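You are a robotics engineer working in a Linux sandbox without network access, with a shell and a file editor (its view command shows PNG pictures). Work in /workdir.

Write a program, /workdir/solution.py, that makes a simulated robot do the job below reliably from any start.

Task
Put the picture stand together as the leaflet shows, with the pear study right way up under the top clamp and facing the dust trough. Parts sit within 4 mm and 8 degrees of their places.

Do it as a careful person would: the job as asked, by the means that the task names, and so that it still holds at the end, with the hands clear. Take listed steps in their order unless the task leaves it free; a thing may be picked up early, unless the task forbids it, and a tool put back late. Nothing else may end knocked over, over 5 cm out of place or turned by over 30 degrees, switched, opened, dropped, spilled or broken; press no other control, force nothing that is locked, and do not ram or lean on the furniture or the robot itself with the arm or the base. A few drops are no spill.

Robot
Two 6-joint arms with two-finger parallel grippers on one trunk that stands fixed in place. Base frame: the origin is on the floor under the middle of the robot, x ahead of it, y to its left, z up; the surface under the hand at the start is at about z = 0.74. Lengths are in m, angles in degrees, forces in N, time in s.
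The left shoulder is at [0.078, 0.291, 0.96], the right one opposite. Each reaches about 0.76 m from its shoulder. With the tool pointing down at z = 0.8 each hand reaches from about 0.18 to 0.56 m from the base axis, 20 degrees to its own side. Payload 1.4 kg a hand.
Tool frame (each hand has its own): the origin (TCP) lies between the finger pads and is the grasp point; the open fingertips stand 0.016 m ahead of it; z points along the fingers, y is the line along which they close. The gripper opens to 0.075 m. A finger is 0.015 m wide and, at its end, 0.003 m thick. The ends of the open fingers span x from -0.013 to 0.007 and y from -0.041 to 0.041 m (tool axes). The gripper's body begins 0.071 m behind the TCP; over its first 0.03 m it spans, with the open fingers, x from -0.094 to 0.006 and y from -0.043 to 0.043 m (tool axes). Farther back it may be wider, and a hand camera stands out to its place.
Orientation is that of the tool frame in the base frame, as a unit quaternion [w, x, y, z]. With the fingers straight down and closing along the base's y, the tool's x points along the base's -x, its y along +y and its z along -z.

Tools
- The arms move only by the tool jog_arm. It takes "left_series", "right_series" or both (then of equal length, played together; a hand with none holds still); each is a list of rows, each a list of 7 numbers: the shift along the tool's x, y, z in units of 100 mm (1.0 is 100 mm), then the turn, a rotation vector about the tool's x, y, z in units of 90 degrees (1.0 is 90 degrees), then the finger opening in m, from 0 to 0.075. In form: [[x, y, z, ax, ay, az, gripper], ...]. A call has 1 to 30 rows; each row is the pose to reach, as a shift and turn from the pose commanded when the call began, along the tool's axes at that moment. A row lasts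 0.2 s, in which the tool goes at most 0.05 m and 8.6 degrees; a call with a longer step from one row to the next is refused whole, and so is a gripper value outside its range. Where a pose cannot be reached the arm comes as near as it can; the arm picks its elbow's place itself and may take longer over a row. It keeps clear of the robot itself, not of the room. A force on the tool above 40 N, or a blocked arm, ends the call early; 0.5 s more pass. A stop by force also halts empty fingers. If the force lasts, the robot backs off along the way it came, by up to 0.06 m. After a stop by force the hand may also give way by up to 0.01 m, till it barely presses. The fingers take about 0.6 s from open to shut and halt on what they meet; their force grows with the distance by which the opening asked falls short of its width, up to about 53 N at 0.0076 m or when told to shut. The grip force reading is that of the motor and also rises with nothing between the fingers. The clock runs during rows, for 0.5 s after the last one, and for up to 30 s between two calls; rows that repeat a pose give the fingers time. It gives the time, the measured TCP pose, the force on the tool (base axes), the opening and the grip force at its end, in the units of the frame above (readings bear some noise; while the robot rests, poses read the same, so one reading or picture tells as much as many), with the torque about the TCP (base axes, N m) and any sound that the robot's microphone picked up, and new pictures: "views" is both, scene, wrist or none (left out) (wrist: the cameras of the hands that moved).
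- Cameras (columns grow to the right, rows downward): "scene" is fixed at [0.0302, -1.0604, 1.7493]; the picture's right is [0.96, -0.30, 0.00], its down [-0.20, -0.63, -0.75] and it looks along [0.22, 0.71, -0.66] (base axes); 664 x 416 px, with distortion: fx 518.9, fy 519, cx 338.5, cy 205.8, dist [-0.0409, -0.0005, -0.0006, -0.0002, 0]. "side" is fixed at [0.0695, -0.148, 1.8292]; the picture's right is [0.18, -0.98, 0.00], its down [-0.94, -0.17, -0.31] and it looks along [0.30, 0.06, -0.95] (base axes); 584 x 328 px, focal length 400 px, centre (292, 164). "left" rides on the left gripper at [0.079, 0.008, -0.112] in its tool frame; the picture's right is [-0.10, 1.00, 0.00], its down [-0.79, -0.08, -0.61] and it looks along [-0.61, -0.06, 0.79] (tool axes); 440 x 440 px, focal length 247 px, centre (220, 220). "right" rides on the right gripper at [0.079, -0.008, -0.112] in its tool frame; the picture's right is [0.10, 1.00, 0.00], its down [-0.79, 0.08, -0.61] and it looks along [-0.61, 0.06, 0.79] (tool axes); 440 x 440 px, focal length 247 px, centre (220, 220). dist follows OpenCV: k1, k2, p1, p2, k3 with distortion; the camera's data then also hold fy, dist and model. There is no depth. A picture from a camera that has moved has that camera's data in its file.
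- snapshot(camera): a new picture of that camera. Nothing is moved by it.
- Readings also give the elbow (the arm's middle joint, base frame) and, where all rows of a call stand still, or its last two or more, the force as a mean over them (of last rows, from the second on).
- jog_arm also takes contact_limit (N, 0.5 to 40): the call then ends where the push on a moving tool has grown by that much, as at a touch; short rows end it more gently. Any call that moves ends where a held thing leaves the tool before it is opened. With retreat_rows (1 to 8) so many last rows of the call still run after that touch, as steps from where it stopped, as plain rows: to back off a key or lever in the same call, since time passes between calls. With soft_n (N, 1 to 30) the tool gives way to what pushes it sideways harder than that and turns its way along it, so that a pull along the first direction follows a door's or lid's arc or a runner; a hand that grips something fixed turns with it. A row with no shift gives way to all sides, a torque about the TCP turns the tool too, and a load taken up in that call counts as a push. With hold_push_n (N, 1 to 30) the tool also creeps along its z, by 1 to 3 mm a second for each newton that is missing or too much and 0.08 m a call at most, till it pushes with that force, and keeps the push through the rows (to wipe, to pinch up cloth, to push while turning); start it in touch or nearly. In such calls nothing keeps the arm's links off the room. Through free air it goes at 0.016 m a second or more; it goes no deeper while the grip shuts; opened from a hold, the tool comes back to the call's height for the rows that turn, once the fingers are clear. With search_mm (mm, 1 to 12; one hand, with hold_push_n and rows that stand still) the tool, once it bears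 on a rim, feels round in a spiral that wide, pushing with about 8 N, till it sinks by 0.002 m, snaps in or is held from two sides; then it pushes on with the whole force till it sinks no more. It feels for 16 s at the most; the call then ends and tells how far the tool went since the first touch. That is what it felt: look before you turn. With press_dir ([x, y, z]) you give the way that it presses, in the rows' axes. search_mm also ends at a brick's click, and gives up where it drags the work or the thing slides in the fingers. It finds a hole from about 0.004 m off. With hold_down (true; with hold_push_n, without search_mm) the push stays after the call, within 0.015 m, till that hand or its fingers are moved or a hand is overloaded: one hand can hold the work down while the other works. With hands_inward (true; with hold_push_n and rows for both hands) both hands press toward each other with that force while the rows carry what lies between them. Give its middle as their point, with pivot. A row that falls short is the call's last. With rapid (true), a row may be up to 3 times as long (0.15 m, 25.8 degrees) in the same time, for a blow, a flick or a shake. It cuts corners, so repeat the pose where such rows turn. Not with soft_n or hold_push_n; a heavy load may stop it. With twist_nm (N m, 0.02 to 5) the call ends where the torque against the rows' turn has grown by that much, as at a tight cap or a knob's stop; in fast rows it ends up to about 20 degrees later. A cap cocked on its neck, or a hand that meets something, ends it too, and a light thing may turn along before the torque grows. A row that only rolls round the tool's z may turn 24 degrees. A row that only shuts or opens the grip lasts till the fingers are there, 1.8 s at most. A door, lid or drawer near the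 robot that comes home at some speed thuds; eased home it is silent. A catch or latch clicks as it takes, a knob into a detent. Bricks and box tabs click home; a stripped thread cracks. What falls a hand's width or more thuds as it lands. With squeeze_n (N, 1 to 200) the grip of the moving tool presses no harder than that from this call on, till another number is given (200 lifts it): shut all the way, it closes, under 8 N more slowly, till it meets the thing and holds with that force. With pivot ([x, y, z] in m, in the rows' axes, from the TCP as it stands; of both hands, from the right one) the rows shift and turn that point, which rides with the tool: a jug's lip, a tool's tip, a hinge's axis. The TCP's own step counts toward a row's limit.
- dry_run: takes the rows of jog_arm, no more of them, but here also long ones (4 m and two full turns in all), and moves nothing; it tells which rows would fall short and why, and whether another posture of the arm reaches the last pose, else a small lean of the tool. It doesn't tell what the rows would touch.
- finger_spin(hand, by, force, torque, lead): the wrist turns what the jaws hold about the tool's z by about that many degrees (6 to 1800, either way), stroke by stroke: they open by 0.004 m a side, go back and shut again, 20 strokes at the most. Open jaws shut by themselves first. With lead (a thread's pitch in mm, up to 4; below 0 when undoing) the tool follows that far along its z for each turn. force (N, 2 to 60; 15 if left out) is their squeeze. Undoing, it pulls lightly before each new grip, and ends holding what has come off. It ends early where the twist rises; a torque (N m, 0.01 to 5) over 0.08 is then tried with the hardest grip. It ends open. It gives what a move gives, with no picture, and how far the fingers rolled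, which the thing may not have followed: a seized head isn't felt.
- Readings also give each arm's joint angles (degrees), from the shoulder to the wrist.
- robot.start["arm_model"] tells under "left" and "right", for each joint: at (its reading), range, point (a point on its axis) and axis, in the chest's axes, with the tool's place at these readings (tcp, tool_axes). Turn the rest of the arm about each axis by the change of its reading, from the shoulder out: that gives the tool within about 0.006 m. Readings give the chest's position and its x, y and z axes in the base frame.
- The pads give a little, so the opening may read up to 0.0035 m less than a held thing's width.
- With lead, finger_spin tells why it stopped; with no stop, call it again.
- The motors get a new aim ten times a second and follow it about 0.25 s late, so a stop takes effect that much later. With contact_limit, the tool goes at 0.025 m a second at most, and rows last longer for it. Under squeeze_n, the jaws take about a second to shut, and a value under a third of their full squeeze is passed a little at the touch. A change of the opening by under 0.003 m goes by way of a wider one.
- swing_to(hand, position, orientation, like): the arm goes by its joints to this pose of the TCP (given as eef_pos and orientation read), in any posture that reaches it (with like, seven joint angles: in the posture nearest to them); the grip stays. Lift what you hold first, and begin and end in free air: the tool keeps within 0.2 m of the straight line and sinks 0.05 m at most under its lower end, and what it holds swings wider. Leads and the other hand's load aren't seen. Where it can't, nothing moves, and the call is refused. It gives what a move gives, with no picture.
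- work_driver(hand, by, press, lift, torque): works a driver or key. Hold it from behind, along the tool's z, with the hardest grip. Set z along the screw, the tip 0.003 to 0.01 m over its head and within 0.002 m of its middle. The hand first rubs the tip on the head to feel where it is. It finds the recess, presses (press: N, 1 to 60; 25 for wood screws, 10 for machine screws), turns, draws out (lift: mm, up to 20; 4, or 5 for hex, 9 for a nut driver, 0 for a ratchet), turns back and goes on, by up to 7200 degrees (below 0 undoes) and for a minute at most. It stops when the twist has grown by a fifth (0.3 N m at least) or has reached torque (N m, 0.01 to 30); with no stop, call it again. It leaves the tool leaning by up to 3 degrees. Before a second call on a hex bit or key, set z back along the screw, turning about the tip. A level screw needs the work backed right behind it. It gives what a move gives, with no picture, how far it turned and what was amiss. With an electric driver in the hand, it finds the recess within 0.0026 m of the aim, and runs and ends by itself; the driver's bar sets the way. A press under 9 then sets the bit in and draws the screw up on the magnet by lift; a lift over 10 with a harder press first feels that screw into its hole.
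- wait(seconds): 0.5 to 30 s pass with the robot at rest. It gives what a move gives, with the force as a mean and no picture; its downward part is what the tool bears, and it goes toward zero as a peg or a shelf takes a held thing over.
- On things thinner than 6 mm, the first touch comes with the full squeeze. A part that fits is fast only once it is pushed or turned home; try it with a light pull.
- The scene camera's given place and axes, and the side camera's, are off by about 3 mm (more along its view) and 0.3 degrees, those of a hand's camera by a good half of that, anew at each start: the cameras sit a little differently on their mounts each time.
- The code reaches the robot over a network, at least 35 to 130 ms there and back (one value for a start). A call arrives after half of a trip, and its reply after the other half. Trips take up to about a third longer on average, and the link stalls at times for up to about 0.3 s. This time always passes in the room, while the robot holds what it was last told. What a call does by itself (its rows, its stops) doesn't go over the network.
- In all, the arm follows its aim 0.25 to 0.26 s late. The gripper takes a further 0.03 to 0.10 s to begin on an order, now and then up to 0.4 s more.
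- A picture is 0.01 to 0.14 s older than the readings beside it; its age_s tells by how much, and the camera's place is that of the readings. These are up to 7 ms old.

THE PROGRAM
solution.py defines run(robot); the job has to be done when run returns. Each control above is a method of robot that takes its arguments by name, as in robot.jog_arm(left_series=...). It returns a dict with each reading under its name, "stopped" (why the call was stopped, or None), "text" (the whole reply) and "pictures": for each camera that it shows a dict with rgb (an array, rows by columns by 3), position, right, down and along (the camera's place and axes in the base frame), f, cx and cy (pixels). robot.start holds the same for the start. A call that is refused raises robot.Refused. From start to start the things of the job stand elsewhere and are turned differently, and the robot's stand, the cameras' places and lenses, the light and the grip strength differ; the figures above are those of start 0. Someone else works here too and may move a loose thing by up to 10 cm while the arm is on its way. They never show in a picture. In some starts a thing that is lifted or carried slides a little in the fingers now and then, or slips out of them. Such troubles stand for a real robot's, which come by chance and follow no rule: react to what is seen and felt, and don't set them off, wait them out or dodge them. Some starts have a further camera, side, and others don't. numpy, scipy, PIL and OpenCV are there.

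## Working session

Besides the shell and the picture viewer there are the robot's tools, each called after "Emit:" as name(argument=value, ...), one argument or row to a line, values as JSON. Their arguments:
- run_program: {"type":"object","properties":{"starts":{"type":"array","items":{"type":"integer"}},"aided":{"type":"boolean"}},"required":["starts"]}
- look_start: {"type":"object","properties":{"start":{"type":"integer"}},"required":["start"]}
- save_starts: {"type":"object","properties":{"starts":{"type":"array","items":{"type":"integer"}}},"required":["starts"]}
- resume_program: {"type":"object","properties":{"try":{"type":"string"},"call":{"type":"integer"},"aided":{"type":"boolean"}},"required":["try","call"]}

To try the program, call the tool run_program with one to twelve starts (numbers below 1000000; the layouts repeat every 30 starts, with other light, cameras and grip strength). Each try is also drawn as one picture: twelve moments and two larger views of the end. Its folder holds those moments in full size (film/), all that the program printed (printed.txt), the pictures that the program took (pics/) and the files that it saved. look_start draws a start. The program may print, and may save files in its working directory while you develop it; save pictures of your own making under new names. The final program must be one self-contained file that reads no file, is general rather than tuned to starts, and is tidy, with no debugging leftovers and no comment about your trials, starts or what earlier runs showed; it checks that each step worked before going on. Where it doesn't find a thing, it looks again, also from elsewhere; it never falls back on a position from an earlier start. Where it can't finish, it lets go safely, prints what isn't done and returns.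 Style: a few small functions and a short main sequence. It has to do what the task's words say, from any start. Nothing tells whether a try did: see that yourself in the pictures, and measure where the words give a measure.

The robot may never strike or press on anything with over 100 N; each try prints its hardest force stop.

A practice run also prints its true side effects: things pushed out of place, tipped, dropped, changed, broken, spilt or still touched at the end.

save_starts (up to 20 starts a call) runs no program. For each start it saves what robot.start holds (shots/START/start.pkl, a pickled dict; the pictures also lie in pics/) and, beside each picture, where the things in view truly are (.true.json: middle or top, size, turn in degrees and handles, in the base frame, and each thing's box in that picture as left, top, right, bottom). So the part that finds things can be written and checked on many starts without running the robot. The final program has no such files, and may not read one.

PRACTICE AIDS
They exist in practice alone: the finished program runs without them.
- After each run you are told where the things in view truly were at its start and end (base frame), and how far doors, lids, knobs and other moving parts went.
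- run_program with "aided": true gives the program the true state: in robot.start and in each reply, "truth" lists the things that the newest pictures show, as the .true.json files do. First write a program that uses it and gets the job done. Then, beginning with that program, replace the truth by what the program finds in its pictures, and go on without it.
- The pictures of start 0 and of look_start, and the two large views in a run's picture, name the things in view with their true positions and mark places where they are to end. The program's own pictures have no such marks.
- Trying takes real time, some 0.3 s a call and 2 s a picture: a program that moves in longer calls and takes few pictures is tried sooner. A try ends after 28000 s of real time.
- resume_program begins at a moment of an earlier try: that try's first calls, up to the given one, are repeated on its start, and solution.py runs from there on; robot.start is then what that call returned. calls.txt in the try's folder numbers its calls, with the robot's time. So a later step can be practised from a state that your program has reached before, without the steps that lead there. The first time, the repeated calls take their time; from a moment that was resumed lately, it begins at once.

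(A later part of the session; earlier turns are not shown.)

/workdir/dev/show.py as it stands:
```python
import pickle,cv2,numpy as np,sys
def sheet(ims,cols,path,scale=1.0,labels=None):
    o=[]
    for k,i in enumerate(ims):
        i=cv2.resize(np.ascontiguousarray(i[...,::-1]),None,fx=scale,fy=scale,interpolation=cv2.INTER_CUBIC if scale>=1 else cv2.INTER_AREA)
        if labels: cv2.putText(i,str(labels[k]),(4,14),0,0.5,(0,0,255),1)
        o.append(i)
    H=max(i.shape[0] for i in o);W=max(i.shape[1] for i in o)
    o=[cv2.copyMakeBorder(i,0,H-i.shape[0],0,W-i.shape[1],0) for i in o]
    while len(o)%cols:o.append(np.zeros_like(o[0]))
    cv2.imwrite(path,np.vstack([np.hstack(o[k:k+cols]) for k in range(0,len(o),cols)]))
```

View /workdir/pics/m1.png

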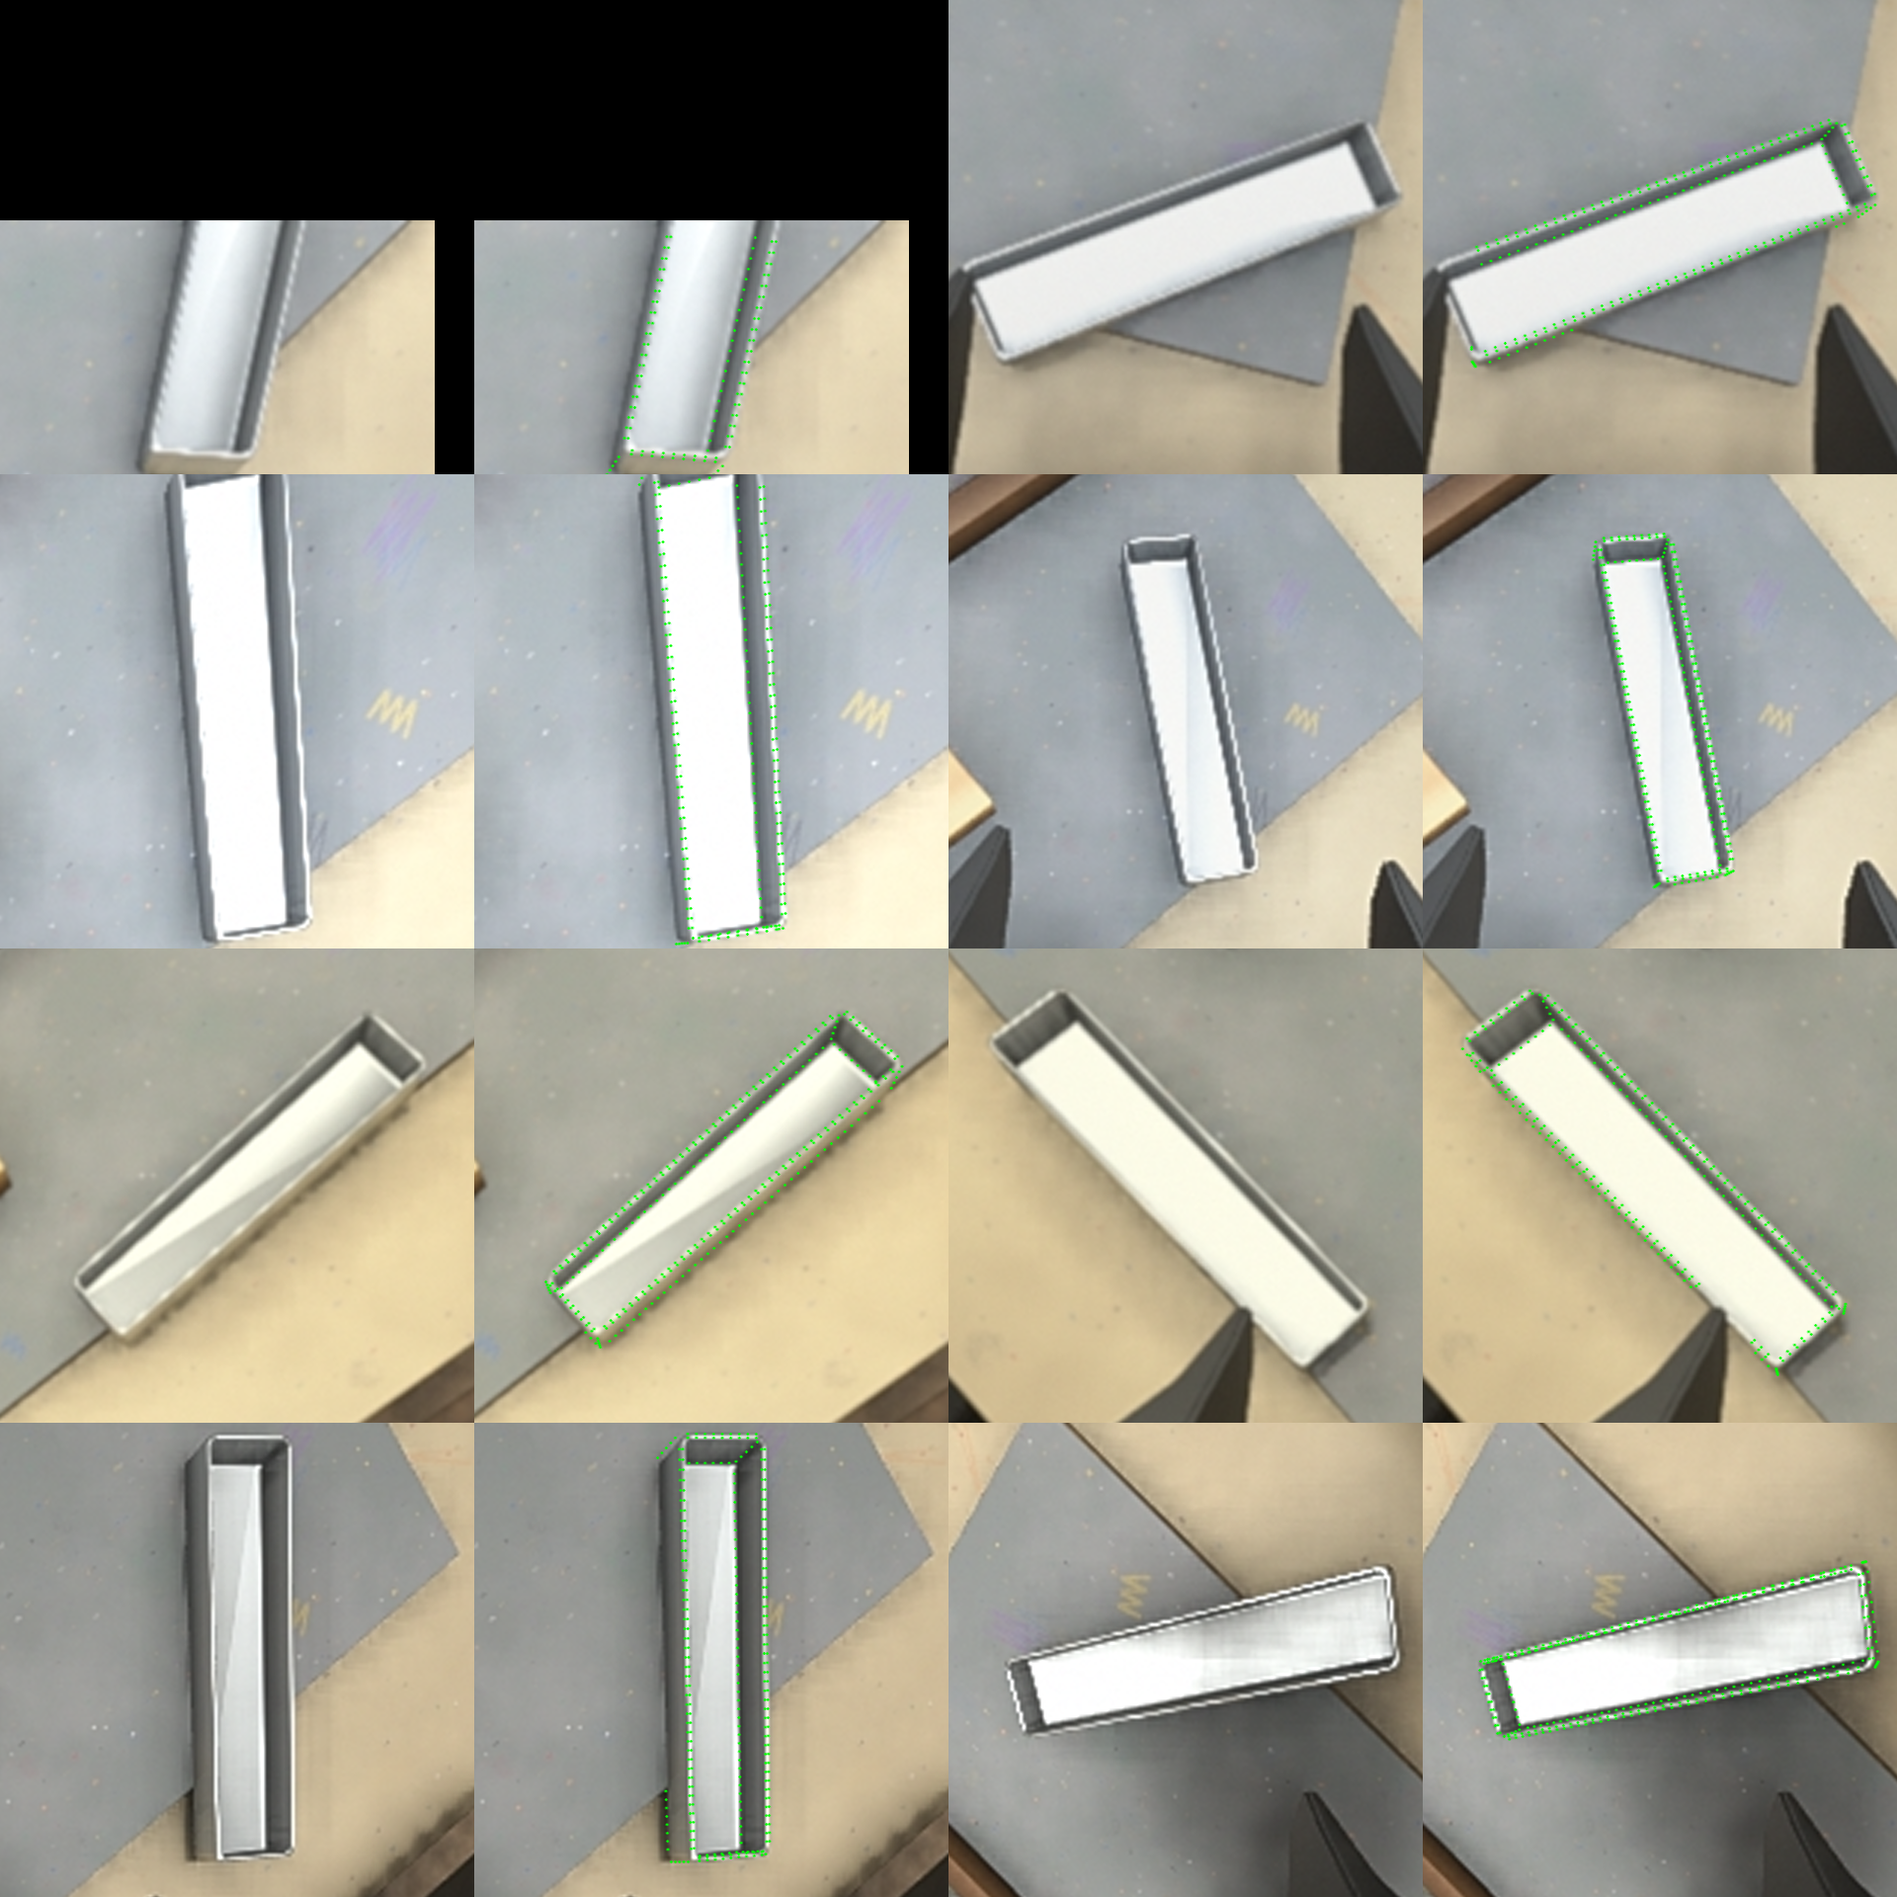

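```bash
cd /workdir && ls && wc -l src/*.py dev/*.py && cat build.py && cat dev/hooks.py && cat dev/lib.py
```

```text
build.py
dev
pics
py
runs
shots
solution.py
src
start0
    84 src/p1_geometry.py
   124 src/p2_parts.py
   240 src/p3_arm.py
   193 src/p4_vision.py
   240 src/p5_plan.py
   131 src/p6_watch.py
   111 src/p7_task.py
   118 dev/hooks.py
    52 dev/kin.py
    31 dev/lib.py
    61 dev/mov.py
     8 dev/shapes.py
    11 dev/show.py
    55 dev/t1.py
     8 dev/t10.py
    37 dev/t11.py
    11 dev/t12.py
     5 dev/t13.py
    10 dev/t14.py
    14 dev/t15.py
    11 dev/t16.py
    11 dev/t17.py
    23 dev/t2.py
    38 dev/t3.py
     9 dev/t4.py
    19 dev/t5.py
    14 dev/t6.py
    10 dev/t7.py
     9 dev/t8.py
    16 dev/t9.py
   147 dev/vis.py
    10 dev/x1.py
  1861 total
#!/usr/bin/env python3
"""build.py final | dev [last_part] | resume RUNDIR part [last_part]"""
import sys,glob,pickle
src=''.join(open(f).read().rstrip('\n')+'\n\n\n' for f in sorted(glob.glob('/workdir/src/p*.py'))).rstrip('\n')+'\n'
a=sys.argv[1:]
if a[0]=='final':
    src=''.join(l for l in src.splitlines(True) if not l.rstrip().endswith('# DEV'))
else:
    res=None;last=a[1] if len(a)>1 else 9
    if a[0]=='resume':
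        b=open(f'/workdir/runs/{a[1]}/state{a[2]}.pkl','rb').read();st=pickle.load(open('/workdir/shots/%d/start.pkl'%(int(a[1].split('start')[1])%30),'rb'));[p.update(rgb=p['rgb'][:1,:1].copy()) for p in st['pictures'].values()];res=(b,int(a[2]),pickle.dumps(st));last=a[3] if len(a)>3 else 9
        print('resume at call',pickle.loads(b)[0])
    src+=f'\nRESUME, LAST = {res!r}, {last}\n'+open('/workdir/dev/hooks.py').read()
compile(src,'solution.py','exec');open('/workdir/solution.py','w').write(src);print(len(src.splitlines()),'lines')


# ================================================================ development hooks
import pickle, time, traceback, os, sys, types
from copy import deepcopy
np.set_printoptions(precision=1, suppress=True, linewidth=220, floatmode="fixed")
STATE = dict(n=0, calls=0, clock=0.0, pics=[], t0=time.time(), cpu0=time.process_time())


def log(*a):
    def f(x):
        if isinstance(x, np.ndarray) and x.size and np.abs(x).max() <= 1 and x.dtype.kind == "f" and (np.round(x, 2) == x).all():
            return np.array2string(x, precision=2)
        return round(float(x), 4) if isinstance(x, (float, np.floating)) else x
    print(f"[{STATE['calls']} {STATE['clock']:.0f}s]", *map(f, a), flush=True, file=STATE.setdefault("file", None) or STATE.__setitem__("file", open("log.txt", "w")) or STATE["file"])


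def describe(g):
    return 'pad%s z%s x%s' % (((g @ slide(Z, PAD))[:3, 3] * 1000).round().astype(int).tolist(), g[:3, 2].round(2).tolist(), g[:3, 0].round(2).tolist())


def overlay(view, things, subject=None, scale=2):
    im = cv2.resize(view.rgb.clip(0, 255).astype(np.uint8), None, fx=scale, fy=scale, interpolation=cv2.INTER_CUBIC)
    for t in things:
        P, _ = view.outline(t, things)
        for u in view.eye.pixels(apply(inv(view.eye.camera), P)):
            cv2.circle(im, (((u + .5) * scale - .5) * 16).round().astype(int).tolist(), 12, (255, 0, 0) if t is subject else (0, 255, 0), -1, cv2.LINE_AA, 4)
    return im


def freeze(w):
    plain = lambda o: {k: deepcopy(v) for k, v in o.__dict__.items() if k not in ("robot", "shape", "parent", "grasps")}
    nodes = w.arms + [w.scene, w.board, w.foot] + w.parts
    return {n.name: (plain(n), getattr(getattr(n, "parent", None), "name", None)) for n in nodes}


def thaw(w, state, keys=None):
    nodes = {n.name: n for n in w.arms + [w.scene, w.board, w.foot] + w.parts}
    for name, (d, parent) in state.items():
        if isinstance(nodes[name], Thing):
            nodes[name].local, nodes[name].parent = d["local"], nodes.get(parent)
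        else:
            nodes[name].__dict__.update(deepcopy(d))


def keep(w, views, subject=None):
    STATE["n"] += 1
    ims = [overlay(v, w.things, subject) for v in views]
    H = max(i.shape[0] for i in ims)
    im = np.hstack([cv2.copyMakeBorder(i, 0, H - i.shape[0], 0, 0, 0) for i in ims])
    cv2.imwrite(f"look{STATE['n']:03d}.jpg", im[..., ::-1], [cv2.IMWRITE_JPEG_QUALITY, 85])
    pics = [(v.eye.name, cv2.imencode(".png", v.rgb.clip(0, 255).round().astype(np.uint8))[1]) for v in views]
    pickle.dump(dict(before=STATE.get("before"), after=freeze(w), pics=pics, subject=subject and subject.name), open(f"look{STATE['n']:03d}.pkl", "wb"))
    log("look", STATE["n"], [v.eye.name for v in views], subject and subject.local is not None and (subject.name, [round(float(support([v], w.things, [subject])), 2) for v in views]))


class Logged:
    def __init__(self, robot):
        self.robot, self.start = robot, pickle.loads(RESUME[2]) if RESUME else robot.start

    def __getattr__(self, name):
        def call(**kw):
            r = getattr(self.robot, name)(**kw)
            STATE["calls"] += 1
            STATE["clock"] = r.get("clock", STATE["clock"])
            STATE["reply"] = r
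            if r.get("stopped"):
                log("STOPPED", r["stopped"])
            for line in r["text"].splitlines():
                if any(k in line.lower() for k in ("sound", "heard", "thud", "click")):
                    log("SOUND", line[:200])
            return r
        return call


_send = Arm.send
def send(self, aims, **o):
    try:
        _send(self, aims, **o)
    finally:
        r = STATE["reply"]
        STATE.setdefault("moves", []).append((STATE["calls"], self.name, self.solve(self.aim)[0], self.q.copy(), np.r_[r[self.name + "_ft_force"], r[self.name + "_wrist_torque"]], self.opening))
Arm.send = send

_photograph = Watcher.photograph
def photograph(self, eyes):
    views = _photograph(self, eyes)
    STATE["before"] = freeze(self)
    return views
Watcher.photograph = photograph

_fit = Fitter.fit
def fit(self, part):
    k = self.parts.index(part)
    if RESUME and k < RESUME[1] or k > LAST:
        return
    log("=========", part.name, "cpu", time.process_time() - STATE["cpu0"], "real", time.time() - STATE["t0"])
    if not os.path.exists(f"state{k}.pkl"):
        pickle.dump((STATE["calls"], freeze(self)), open(f"state{k}.pkl", "wb"))
    return _fit(self, part)
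Fitter.fit = fit

_survey = Watcher.survey
def survey(self):
    if not RESUME:
        return _survey(self)
    STATE["calls"], state = pickle.loads(RESUME[0])
    thaw(self, state)
Watcher.survey = survey

_run = run
def run(robot):
    try:
        _run(Logged(robot))
    except Exception:
        log(traceback.format_exc()[-1500:]); print('CRASH', traceback.format_exc()[-120:])
    log("end cpu", time.process_time() - STATE["cpu0"], "real", time.time() - STATE["t0"])
    pickle.dump(STATE.get("moves"), open("moves.pkl", "wb"))
import sys,pickle,json,glob,time,os;sys.path.insert(0,'/workdir/dev')
from show import sheet
for f in sorted(glob.glob('/workdir/src/p*.py')):exec(compile(open(f).read(),f,'exec'))
np.set_printoptions(precision=2,suppress=True,linewidth=200)
class R: pass
def shot(s):
    r=R();r.start=pickle.load(open(f'/workdir/shots/{s}/start.pkl','rb'));r.truth={t['name']:t for t in json.load(open(f'/workdir/shots/{s}/pics/000_side.true.json'))['things']};return r
def log(*a):print(*a)
def overlay(view,things,scale=2,shown=None):
    im=cv2.resize(view.rgb.clip(0,255).astype(np.uint8),None,fx=scale,fy=scale,interpolation=cv2.INTER_CUBIC)
    for t in shown or things:
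        P,_=view.outline(t,things)
        for u in view.eye.pixels(apply(inv(view.eye.camera),P)):
            cv2.circle(im,(((u+.5)*scale-.5)*16).round().astype(int).tolist(),12,(255,0,0) if t.held else (0,255,0),-1,cv2.LINE_AA,4)
    return im
def describe(g):
    return 'pad%s z%s x%s'%(((g@slide(Z,PAD))[:3,3]*1000).round().astype(int).tolist(),g[:3,2].round(2).tolist(),g[:3,0].round(2).tolist())
from copy import deepcopy
def thaw(w, state):
    nodes = {n.name: n for n in w.arms + [w.scene, w.board, w.foot] + w.parts}
    for name, (d, parent) in state.items():
        if isinstance(nodes[name], Thing): nodes[name].local, nodes[name].parent = d["local"], nodes.get(parent)
        else: nodes[name].__dict__.update(deepcopy(d))
    return nodes
def keep(*a):pass
def load(w,run,n,when='after',frozen=False):
    d=pickle.load(open(f'/workdir/runs/{run}/look{n:03d}.pkl','rb'));nodes=thaw(w,d[when])
    vs=[View(nodes[e],w.arms,dict(rgb=cv2.imdecode(p,1))) for e,p in d['pics']]
    if frozen:
        for v in vs:v.eye=copy(v.eye)
    return vs,nodes.get(d['subject'])
```

```bash
cd /workdir && cat src/p1*.py src/p2*.py src/p3*.py
```

```text
"""Puts the picture stand together: uprights, ledge, dust trough, pear study, top clamp.

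Box models of the parts are fitted to the edges in the hand cameras' pictures, which gives both
the parts' poses and the hands' true poses. A planner picks hand and grasp for each part and
passes it to the other hand where needed. The free hand watches each fitting from the side.
Poses are 4 x 4 matrices, lengths in m, joint angles in degrees.
"""
from copy import copy
from itertools import product

import cv2
import numpy as np
from scipy.spatial.transform import Rotation

MM, DEG = 0.001, np.pi / 180
X, Y, Z = np.eye(3)
RANDOM = np.random.default_rng(0)


class Trouble(Exception):
    """A step did not go as planned."""


# ---------------------------------------------------------------- poses

def twist(v):
    """The pose(s) given by a shift and a rotation vector."""
    v = np.asarray(v, float)
    T = np.tile(np.eye(4), v.shape[:-1] + (1, 1))
    T[..., :3, 3] = v[..., :3]
    if v[..., 3:].any():
        R = Rotation.from_rotvec(v[..., 3:].reshape(-1, 3)).as_matrix()
        T[..., :3, :3] = R.reshape(v.shape[:-1] + (3, 3))
    return T


def untwist(T):
    return np.concatenate([T[..., :3, 3], Rotation.from_matrix(T[..., :3, :3]).as_rotvec()], -1)


def shift(p):
    return twist(np.concatenate([p, np.zeros_like(p)], -1))


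def slide(axis, lengths):
    return shift(np.multiply.outer(lengths, axis))


def turn(axis, degrees):
    v = np.multiply.outer(degrees, axis) * DEG
    return twist(np.concatenate([np.zeros_like(v), v], -1))


def inv(T):
    return np.linalg.inv(T)


def rotate(T, vectors):
    return vectors @ np.swapaxes(T[..., :3, :3], -1, -2)


def apply(T, points):
    return rotate(T, points) + T[..., None, :3, 3]


def norm(v):
    return np.sqrt(np.einsum("...i,...i", v, v))


def unit(v):
    return v / (norm(v)[..., None] + 1e-12)


def apart(A, B):
    """Distance and angle (degrees) between poses."""
    v = untwist(inv(A) @ B)
    return norm(v[..., :3]), norm(v[..., 3:]) / DEG


def spread(mm, degrees):
    """Standard deviations of a pose, along and about its three axes."""
    return np.r_[np.ones(3) * mm * MM, np.ones(3) * degrees * DEG]


# ---------------------------------------------------------------- shapes of the things

def box(x0, x1, y0, y1, z0, z1):
    return np.array([[x0, y0, z0], [x1, y1, z1]]) * MM


def posts(x, ys, side, z0, z1):
    return [box(x - side / 2, x + side / 2, y - side / 2, y + side / 2, z0, z1) for y in ys]


def carve(solid, hole):
    """The boxes that are left of one box when another is cut out of it."""
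    if (np.minimum(solid[1], hole[1]) <= np.maximum(solid[0], hole[0])).any():
        return [solid]
    solid, pieces = solid.copy(), []
    for axis, end in product((1, 0, 2), (0, 1)):
        if solid[0, axis] < hole[end, axis] < solid[1, axis]:
            pieces.append(solid.copy())
            pieces[-1][1 - end, axis] = solid[end, axis] = hole[end, axis]
    return pieces


def box_distance(boxes, points):
    points = points[..., None, :]
    return norm(np.maximum(np.maximum(boxes[:, 0] - points, points - boxes[:, 1]), 0)).min(-1)


def box_crossed(boxes, eyes, points):
    eyes, slope = eyes[..., None, :], 1 / (points - eyes + 1e-12)[..., None, :]
    a, b = (boxes[:, 0] - eyes) * slope, (boxes[:, 1] - eyes) * slope
    near, far = np.minimum(a, b).max(-1), np.maximum(a, b).min(-1)
    return ((near < far) & (near < 1) & (far > 0)).any(-1)


class Shape:
    """A solid made of boxes, with points strewn along its edges."""

    def __init__(self, solids, holes=()):
        for hole in holes:
            solids = [piece for solid in solids for piece in carve(solid, hole)]
        self.boxes = np.array(solids)
        self.bounds = np.array([self.boxes[:, 0].min(0), self.boxes[:, 1].max(0)])
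        self.corners = np.array(list(product(*self.bounds.T)))
        points, axis = self.box_edges()
        axes = np.eye(3)
        quarters = np.array([a * axes[axis - 1] + b * axes[axis - 2] for a in (-1, 1) for b in (-1, 1)])
        filled = box_distance(self.boxes, points + 0.1 * MM * quarters) == 0
        edge = filled.sum(0) % 2 == 1
        self.points, self.along = points[edge], axes[axis[edge]]
        self.outward = -(quarters * filled[..., None]).sum(0)[edge]

    def box_edges(self):
        rows = []
        for bounds, axis in product(self.boxes, range(3)):
            low, high = bounds[:, axis]
            step = 12 * MM if high - low > 0.28 else 4 * MM
            values = list(bounds.T)
            values[axis] = np.arange(np.ceil((low + MM) / step), (high - MM) / step) * step
            rows += product(*values, [axis])
        rows = np.unique(np.round(rows, 6), axis=0)
        return rows[:, :3], rows[:, 3].astype(int)

    def distance(self, points):
        distance = box_distance(self.bounds[None], points)
        near = distance < 0.07
        distance[near] = box_distance(self.boxes, points[near])
        return distance

    def hides(self, eyes, points):
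        eyes, points = np.broadcast_arrays(eyes, points)
        hidden = box_crossed(self.bounds[None], eyes, points)
        hidden[hidden] = box_crossed(self.boxes, eyes[hidden], points[hidden])
        return hidden


# Sizes in mm. In each shape x runs from the stand's front to its back and z is up.
BOARD = Shape([box(-150, 150, -380, 380, -10, 0), box(60, 100, -365, -165, 0, 22)]
              + posts(105, (220, 310), 35.6, 0, 30)
              + [box(x - 30, x + 30, y - 4.5, y + 4.5, 0, z) for x, z in ((-100, 8), (0, 18)) for y in (180, 340)],
              posts(105, (220, 310), 20.4, 4, 30) + [box(76.5, 83.5, -357, -173, 4, 22)])
FOOT = Shape([box(-75, 75, -125, 125, 0, 22)] + posts(30, (-85, 85), 35, 22, 58),
             posts(30, (-85, 85), 18.8, 22, 58) + [box(-59.3, -16.7, -91.2, 91.2, 16, 22)])
UPRIGHT = Shape(posts(0, (0,), 18, -30, 190))
LEDGE = Shape([box(-25, 25, -108, 108, -10, 10)],
              posts(9, (-85, 85), 19, -10, 10) + [box(-16, -10, -91.2, 91.2, 2, 10)])
TROUGH = Shape([box(-20, 20, -90, 90, -11, 11)], [box(-18.5, 18.5, -88.5, 88.5, -9.5, 11)])
STUDY = Shape([box(-2.5, 2.5, -90, 90, -65, 65)])
CLAMP = Shape([box(-25, 25, -108, 108, 0, 14), box(-25, -17, -50, 50, -14, 0)], posts(9, (-85, 85), 19, 0, 14))
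ROOM = Shape([box(195, 1000, -1000, 1000, 700, 740), box(-300, 160, -445, 445, 700, 835)]
             + posts(60, (-300, 300), 90, 835, 930) + posts(-60, (0,), 100, 835, 1700))
LEAFLET = Shape([box(0, 100, -310, 270, 0, 320)])
BOARD_TOP = 0.75


class Thing:
    """A shape with a pose, which rides on its parent: another thing, a hand or nothing."""

    def __init__(self, name, shape, parent=None, at=None):
        self.name, self.shape, self.parent = name, shape, parent
        self.local = None if at is None else shift(np.array(at) * MM)

    @property
    def pose(self):
        return self.parent.pose @ self.local if self.parent else self.local

    @property
    def pivot(self):
        """The frame about which the thing is apt to shift: the fingers if it is held."""
        return self.parent.pose if self.held else self.pose

    @property
    def held(self):
        return isinstance(self.parent, Arm)

    def put(self, pose, parent=None):
        self.parent, self.local = parent, inv(parent.pose) @ pose if parent else pose

    def nudge(self, v):
        self.put(self.pivot @ twist(v) @ inv(self.pivot) @ self.pose, self.parent)

    def chain(self):
        return [self] + (self.parent.chain() if self.parent else [])


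# ---------------------------------------------------------------- the arms

UPPER_ARM, FOREARM, FOREARM_BEND, WRIST, SHOULDER_OUT = 0.264, 0.2523, 13.76, 0.074, 0.02
WRIST_TO_TOOL = np.array([0.044, 0.0, 0.1663])
FRICTION = np.array([0.4, 1.1, 0.6, 0.55, 0.7, 0.6])  # degrees by which a moving joint trails its aim
STIFFNESS = np.array([80, 80, 80, 10, 10, 10]) * DEG  # N m per degree
WIDE_OPEN = 0.075
# Standard deviations of what lies between readings and truth. Per joint: offset, sag under the
# hand's weight, gain and play; last the shifts of the shoulder and of the camera.
ARM_ERRORS = np.array([[3, 3, 3, 4, 2.5, 2.5], [1, 1, 1, 8, 8, 1], [0.006] * 6,
                       [0.12, 0.1, 0.1, 0.2, 0.25, 0.2], np.array([25, 25, 5, 1.5, 1.5, 1.5]) * MM])
FINGER = [(0.016, -0.005, 0.003), (0.004, -0.013, 0.005), (-0.008, -0.023, 0.007), (-0.024, -0.036, 0.013),
          (-0.04, -0.052, 0.02), (-0.06, -0.092, 0.0245)]  # sections: z, x of the back edge, thickness
HAND_BALLS = np.array([(x, y, -0.084, 0.024) for x in (-0.008, -0.044, -0.08) for y in (-0.027, 0, 0.027)]
                      + [(-0.044, 0, z, 0.037) for z in (-0.115, -0.145, -0.175)]
                      + [(x, 0, -0.125, 0.014) for x in (0.005, 0.03, 0.055)] + [(0.087, 0, -0.123, 0.026)])
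LINK_BALLS = [np.array([(0, 0, z, 0.05) for z in (0.14, 0.2, 0.264)]),
              np.array([(-0.03, 0, 0.06, 0.05), (-0.02, 0, 0.12, 0.045), (-0.01, 0, 0.18, 0.045), (0, 0, 0.25, 0.048)]),
              np.array([(-0.058, 0, 0.074, 0.048), (-0.03, 0, 0.03, 0.04)])]


def hand_balls(opening):
    """Balls (x, y, z, radius) that fill a hand, in its tool frame."""
    fingers = [(x, side * thick / 2, min(z, 0.0145), thick / 2) for z, back, thick in FINGER
               for x in np.linspace(back + thick / 2, 0.008 - thick / 2, 3) for side in (-1, 1)]
    outward = np.vstack([np.sign(fingers) * [0, 0.5, 0, 0], 0 * HAND_BALLS])
    return np.vstack([fingers, HAND_BALLS]) + np.multiply.outer(opening, outward)


def ball_gap(points, radii, others, other_radii):
    """The least gap between two sets of balls; the first set may come in many poses."""
    squares = (points ** 2).sum(-1)[..., None] + (others ** 2).sum(-1) - 2 * points @ others.T
    return ((np.sqrt(np.abs(squares)) - other_radii).min(-1) - radii).min(-1)


class Linkage:
    """An arm's kinematics, with a running estimate of how it differs from its readings."""

    def __init__(self, name, start):
        model = start["arm_model"][name]
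        self.sign = -1 if name == "left" else 1
        self.base = np.add(start["chest position"], model["point"][0][:2] + model["point"][1][2:])
        self.limits = np.delete(model["range"], 2, 0).T
        self.errors, self.doubt = np.zeros((5, 6)), np.diag(ARM_ERRORS.ravel() ** 2)

    def links(self, q):
        """Frames of the upper arm, forearm, wrist and tool."""
        q = np.moveaxis(q, -1, 0)
        upper = shift(self.base) @ turn(Z, self.sign * q[0]) @ slide(X, SHOULDER_OUT) @ turn(Y, q[1])
        fore = upper @ slide(Z, UPPER_ARM) @ turn(Y, q[2] - FOREARM_BEND)
        wrist = fore @ slide(Z, FOREARM) @ turn(Y, q[3] + FOREARM_BEND)
        hand = wrist @ slide(Z, WRIST) @ turn(X, self.sign * (q[4] - 90)) @ turn(Z, self.sign * q[5])
        return upper, fore, wrist, hand @ shift(WRIST_TO_TOOL)

    def solve(self, T):
        """Joint angles for tool pose(s), and the reach that is left to spare."""
        R = T[..., :3, :3]
        x, y, z = np.moveaxis(T[..., :3, 3] - R @ WRIST_TO_TOOL - self.base, -1, 0)
        yaw = np.arctan2(y, x)
        out, side, up = np.moveaxis(turn(Z, -yaw / DEG)[..., :3, :3] @ R, (-2, -1), (0, 1))
        pitch = np.arctan2(out[2], up[2]) % (2 * np.pi)
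        r, h = np.hypot(x, y) - SHOULDER_OUT - WRIST * np.sin(pitch), z - WRIST * np.cos(pitch)
        bend = np.arccos(np.clip((r * r + h * h - UPPER_ARM ** 2 - FOREARM ** 2) / (2 * UPPER_ARM * FOREARM), -1, 1))
        shoulder = np.arctan2(r, h) - np.arctan2(FOREARM * np.sin(bend), UPPER_ARM + FOREARM * np.cos(bend))
        elbow = bend + FOREARM_BEND * DEG
        q = [self.sign * yaw, shoulder, elbow, pitch - shoulder - elbow,
             np.arccos(np.clip(self.sign * side[2], -1, 1)), self.sign * np.arctan2(side[0], side[1])]
        return np.stack(q, -1) / DEG, UPPER_ARM + FOREARM - np.hypot(r, h)

    def jacobian(self, q):
        """The tool's motion in its own frame for one degree of each joint."""
        return untwist(inv(self.links(q)[3]) @ self.links(q + 0.01 * np.eye(6))[3]).T / 0.01

    def error_terms(self, q):
        """How much of its offset, sag, gain and play shows in each joint at these angles."""
        upper, fore, wrist, tool = self.links(q)
        weight, levers = apply(tool, HAND_BALLS[9:10, :3])[..., 0, :], np.zeros_like(q)
        for joint, frame in enumerate((upper, fore, wrist, wrist @ slide(Z, WRIST) @ turn(Z, 90)), 1):
            levers[..., joint] = np.cross(frame[..., :3, 1], weight - frame[..., :3, 3])[..., 2]
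        return np.stack([np.ones_like(q), levers, q - self.limits.mean(0), np.ones_like(q)], -2)

    def joint_errors(self, q):
        return (self.error_terms(q) * self.errors[:4]).sum(-2)

    def true_links(self, q):
        links = [shift(self.errors[4, :3]) @ link for link in self.links(q + self.joint_errors(q))]
        return links[:3] + [links[3] @ shift(self.errors[4, 3:])]

    def reach(self, T):
        """The readings at which the tool is truly at pose(s) T, and the margin to the arm's limits."""
        q, spare = self.solve(shift(-self.errors[4, :3]) @ T @ shift(-self.errors[4, 3:]))
        q = q - self.joint_errors(q)
        margins = np.minimum(q - self.limits[0], self.limits[1] - q) - [0, 0, 0, 0, 12, 0]
        return q, np.minimum(margins.min(-1), np.minimum(spare / MM, q[..., 2] - FOREARM_BEND - 10))

    def error_effects(self, q):
        """The tool's motion for one unit of each of the arm's errors."""
        J, tool = self.jacobian(q + self.joint_errors(q)), self.true_links(q)[3]
        shifts = np.vstack([np.hstack([tool[:3, :3].T, np.eye(3)]), np.zeros((3, 6))])
        return np.hstack([J * terms for terms in self.error_terms(q)] + [shifts])

    def tool_doubt(self, q):
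        effects = self.error_effects(q)
        return effects @ self.doubt @ effects.T + np.diag(spread(0.1, 0.03) ** 2)

    def learn(self, q, seen, seen_doubt):
        """Kalman update from the tool's pose as the camera has found it."""
        before = self.tool_doubt(q)
        gain = self.doubt @ self.error_effects(q).T @ inv(before)
        for _ in range(2):
            self.errors += (gain @ untwist(inv(self.true_links(q)[3]) @ seen)).reshape(5, 6)
        self.doubt -= gain @ (before - seen_doubt) @ gain.T

    def forget_play(self, travel):
        keep = np.ones((5, 6))
        keep[3] = 0.95 * np.exp(-travel / 4)
        self.errors *= keep
        self.doubt = self.doubt * np.outer(keep, keep) + np.diag(((1 - keep ** 2) * ARM_ERRORS ** 2).ravel())

    def balls(self, q, opening):
        """Centres and radii of balls that fill the whole arm."""
        sets = zip(self.true_links(q), LINK_BALLS + [hand_balls(opening)])
        centres = [apply(link, balls[..., :3]) for link, balls in sets]
        return np.concatenate(centres, -2), np.vstack(LINK_BALLS + [hand_balls(0)])[:, 3]


class Eye:
    """A camera; `pose` is that of the frame which carries it."""

    def __init__(self, name, picture, carrier=None):
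        camera = shift(picture["position"])
        camera[:3, :3] = Rotation.from_matrix(np.c_[picture["right"], picture["down"], picture["along"]]).as_matrix()
        self.name, self.pose = name, camera if carrier is None else carrier
        self.mount, self.size = inv(self.pose) @ camera, picture["rgb"].shape[:2]
        self.focal, self.centre = picture["f"], np.array([picture["cx"], picture["cy"]]) - 0.5

    @property
    def camera(self):
        return self.pose @ self.mount

    @property
    def pivot(self):
        return self.pose

    def nudge(self, v):
        self.pose = self.pose @ twist(v)

    def chain(self):
        return [self]

    def pose_doubt(self):
        return np.diag(spread(4, 0.4) ** 2)

    def pixels(self, points):
        """Where points of the camera's frame show in its picture."""
        return points[..., :2] / np.maximum(points[..., 2:], MM) * self.focal + self.centre

    def field(self):
        return np.ones(self.size, np.uint8)


class Arm(Linkage, Eye):
    """Moves one arm; `q` are its readings and `pose` is where its tool truly is."""

    def __init__(self, robot, name):
        Linkage.__init__(self, name, robot.start)
        self.robot, self.name, self.grip = robot, name, WIDE_OPEN
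        self.lean, self.trim = np.zeros(6), np.zeros(6)
        self.read(robot.start)
        self.aim = self.pose
        Eye.__init__(self, name, robot.start["pictures"][name], self.pose)

    def pose_doubt(self):
        return self.tool_doubt(self.q)

    def field(self):
        """The pixels of the hand's camera that its own gripper leaves free."""
        field, sections = super().field(), zip(FINGER, FINGER[1:] + [(-0.074, -0.094, 0.0245)])
        hulls = [[(x, side * (self.opening / 2 + y), z) for z, back, thick in pair for x in (0.008, back) for y in (0, thick)]
                 for pair in sections for side in (-1, 1)]
        for hull in hulls + [list(product((0.008, -0.094), (-0.043, 0.043), (-0.063, -0.125)))]:
            outline = self.pixels(apply(inv(self.mount), np.array(hull)))
            cv2.fillConvexPoly(field, cv2.convexHull(outline.round().astype(np.int32)), 0)
        return field

    def read(self, reply):
        rotation = Rotation.from_quat(np.roll(reply[self.name + "_orientation"], -1))
        self.q = self.solve(twist(np.r_[reply[self.name + "_eef_pos"], rotation.as_rotvec()]))[0]
        self.opening = reply[self.name + "_gripper_width"]
        self.pose = self.true_links(self.q)[3]

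    def send(self, aims, **options):
        """Plays poses as rows, cutting steps that are too long for a row."""
        poses = [self.aim]
        for aim in aims:
            step = untwist(inv(poses[-1]) @ aim)
            count = int(max(norm(step[:3]) / 0.047, norm(step[3:]) / (8.2 * DEG))) + 1
            poses += list(poses[-1] @ twist(np.outer(np.arange(1, count + 1) / count, step)))
        for first in range(1, len(poses), 30):
            batch, before = np.array(poses[first:first + 30]), self.q
            rows = np.c_[untwist(inv(self.aim) @ batch) / spread(100, 90), np.full(len(batch), self.grip)]
            reply = self.robot.jog_arm(**{self.name + "_series": rows.tolist()}, **options)
            self.read(reply)
            self.forget_play(np.abs(self.q - before))
            self.aim = batch[-1]
            if reply["stopped"]:
                self.aim, self.lean = self.links(self.q)[3], np.zeros(6)
                raise Trouble(reply["stopped"])

    def follow(self, path, press=0.0, **options):
        """Goes through joint angles, leading each joint by its friction and pressing down (N)."""
        aims, last = [], self.q
        down = self.jacobian(self.q)[:3].T @ -self.pose[2, :3] / DEG / STIFFNESS
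        for q in path:
            self.lean, last = np.clip(self.lean + (q - last) / 0.25, -1, 1), q
            aims.append(q + self.lean * FRICTION + self.trim + press * down)
        self.send(self.links(np.array(aims + aims[-1:]))[3], **options)

    def glide(self, goal, pace=0.012, **options):
        """Goes straight to a pose, by `pace` m a row."""
        step = untwist(inv(self.pose) @ goal)
        count = int(max(norm(step[:3]), 0.2 * norm(step[3:])) / pace) + 1
        path, margin = self.reach(self.pose @ twist(np.outer(np.arange(1, count + 1) / count, step)))
        if margin.min() < -3 or np.abs(np.diff(np.vstack([self.q, path]), axis=0)).max() > 30:
            raise Trouble("a straight move is out of reach")
        self.follow(path, **options)

    def settle(self, goal, within=1.5 * MM, points=np.zeros((1, 3)), tries=4):
        """Glides to a pose through free air and trims until points of the tool frame are there."""
        for _ in range(tries):
            self.glide(goal)
            if norm(apply(goal, points) - apply(self.pose, points)).max() < within:
                return
            self.trim = np.clip(self.trim + 0.4 * (self.reach(goal)[0] - self.q), -1.5, 1.5)

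    def set_grip(self, opening, **options):
        self.grip = opening
        self.send([self.aim], **options)
```

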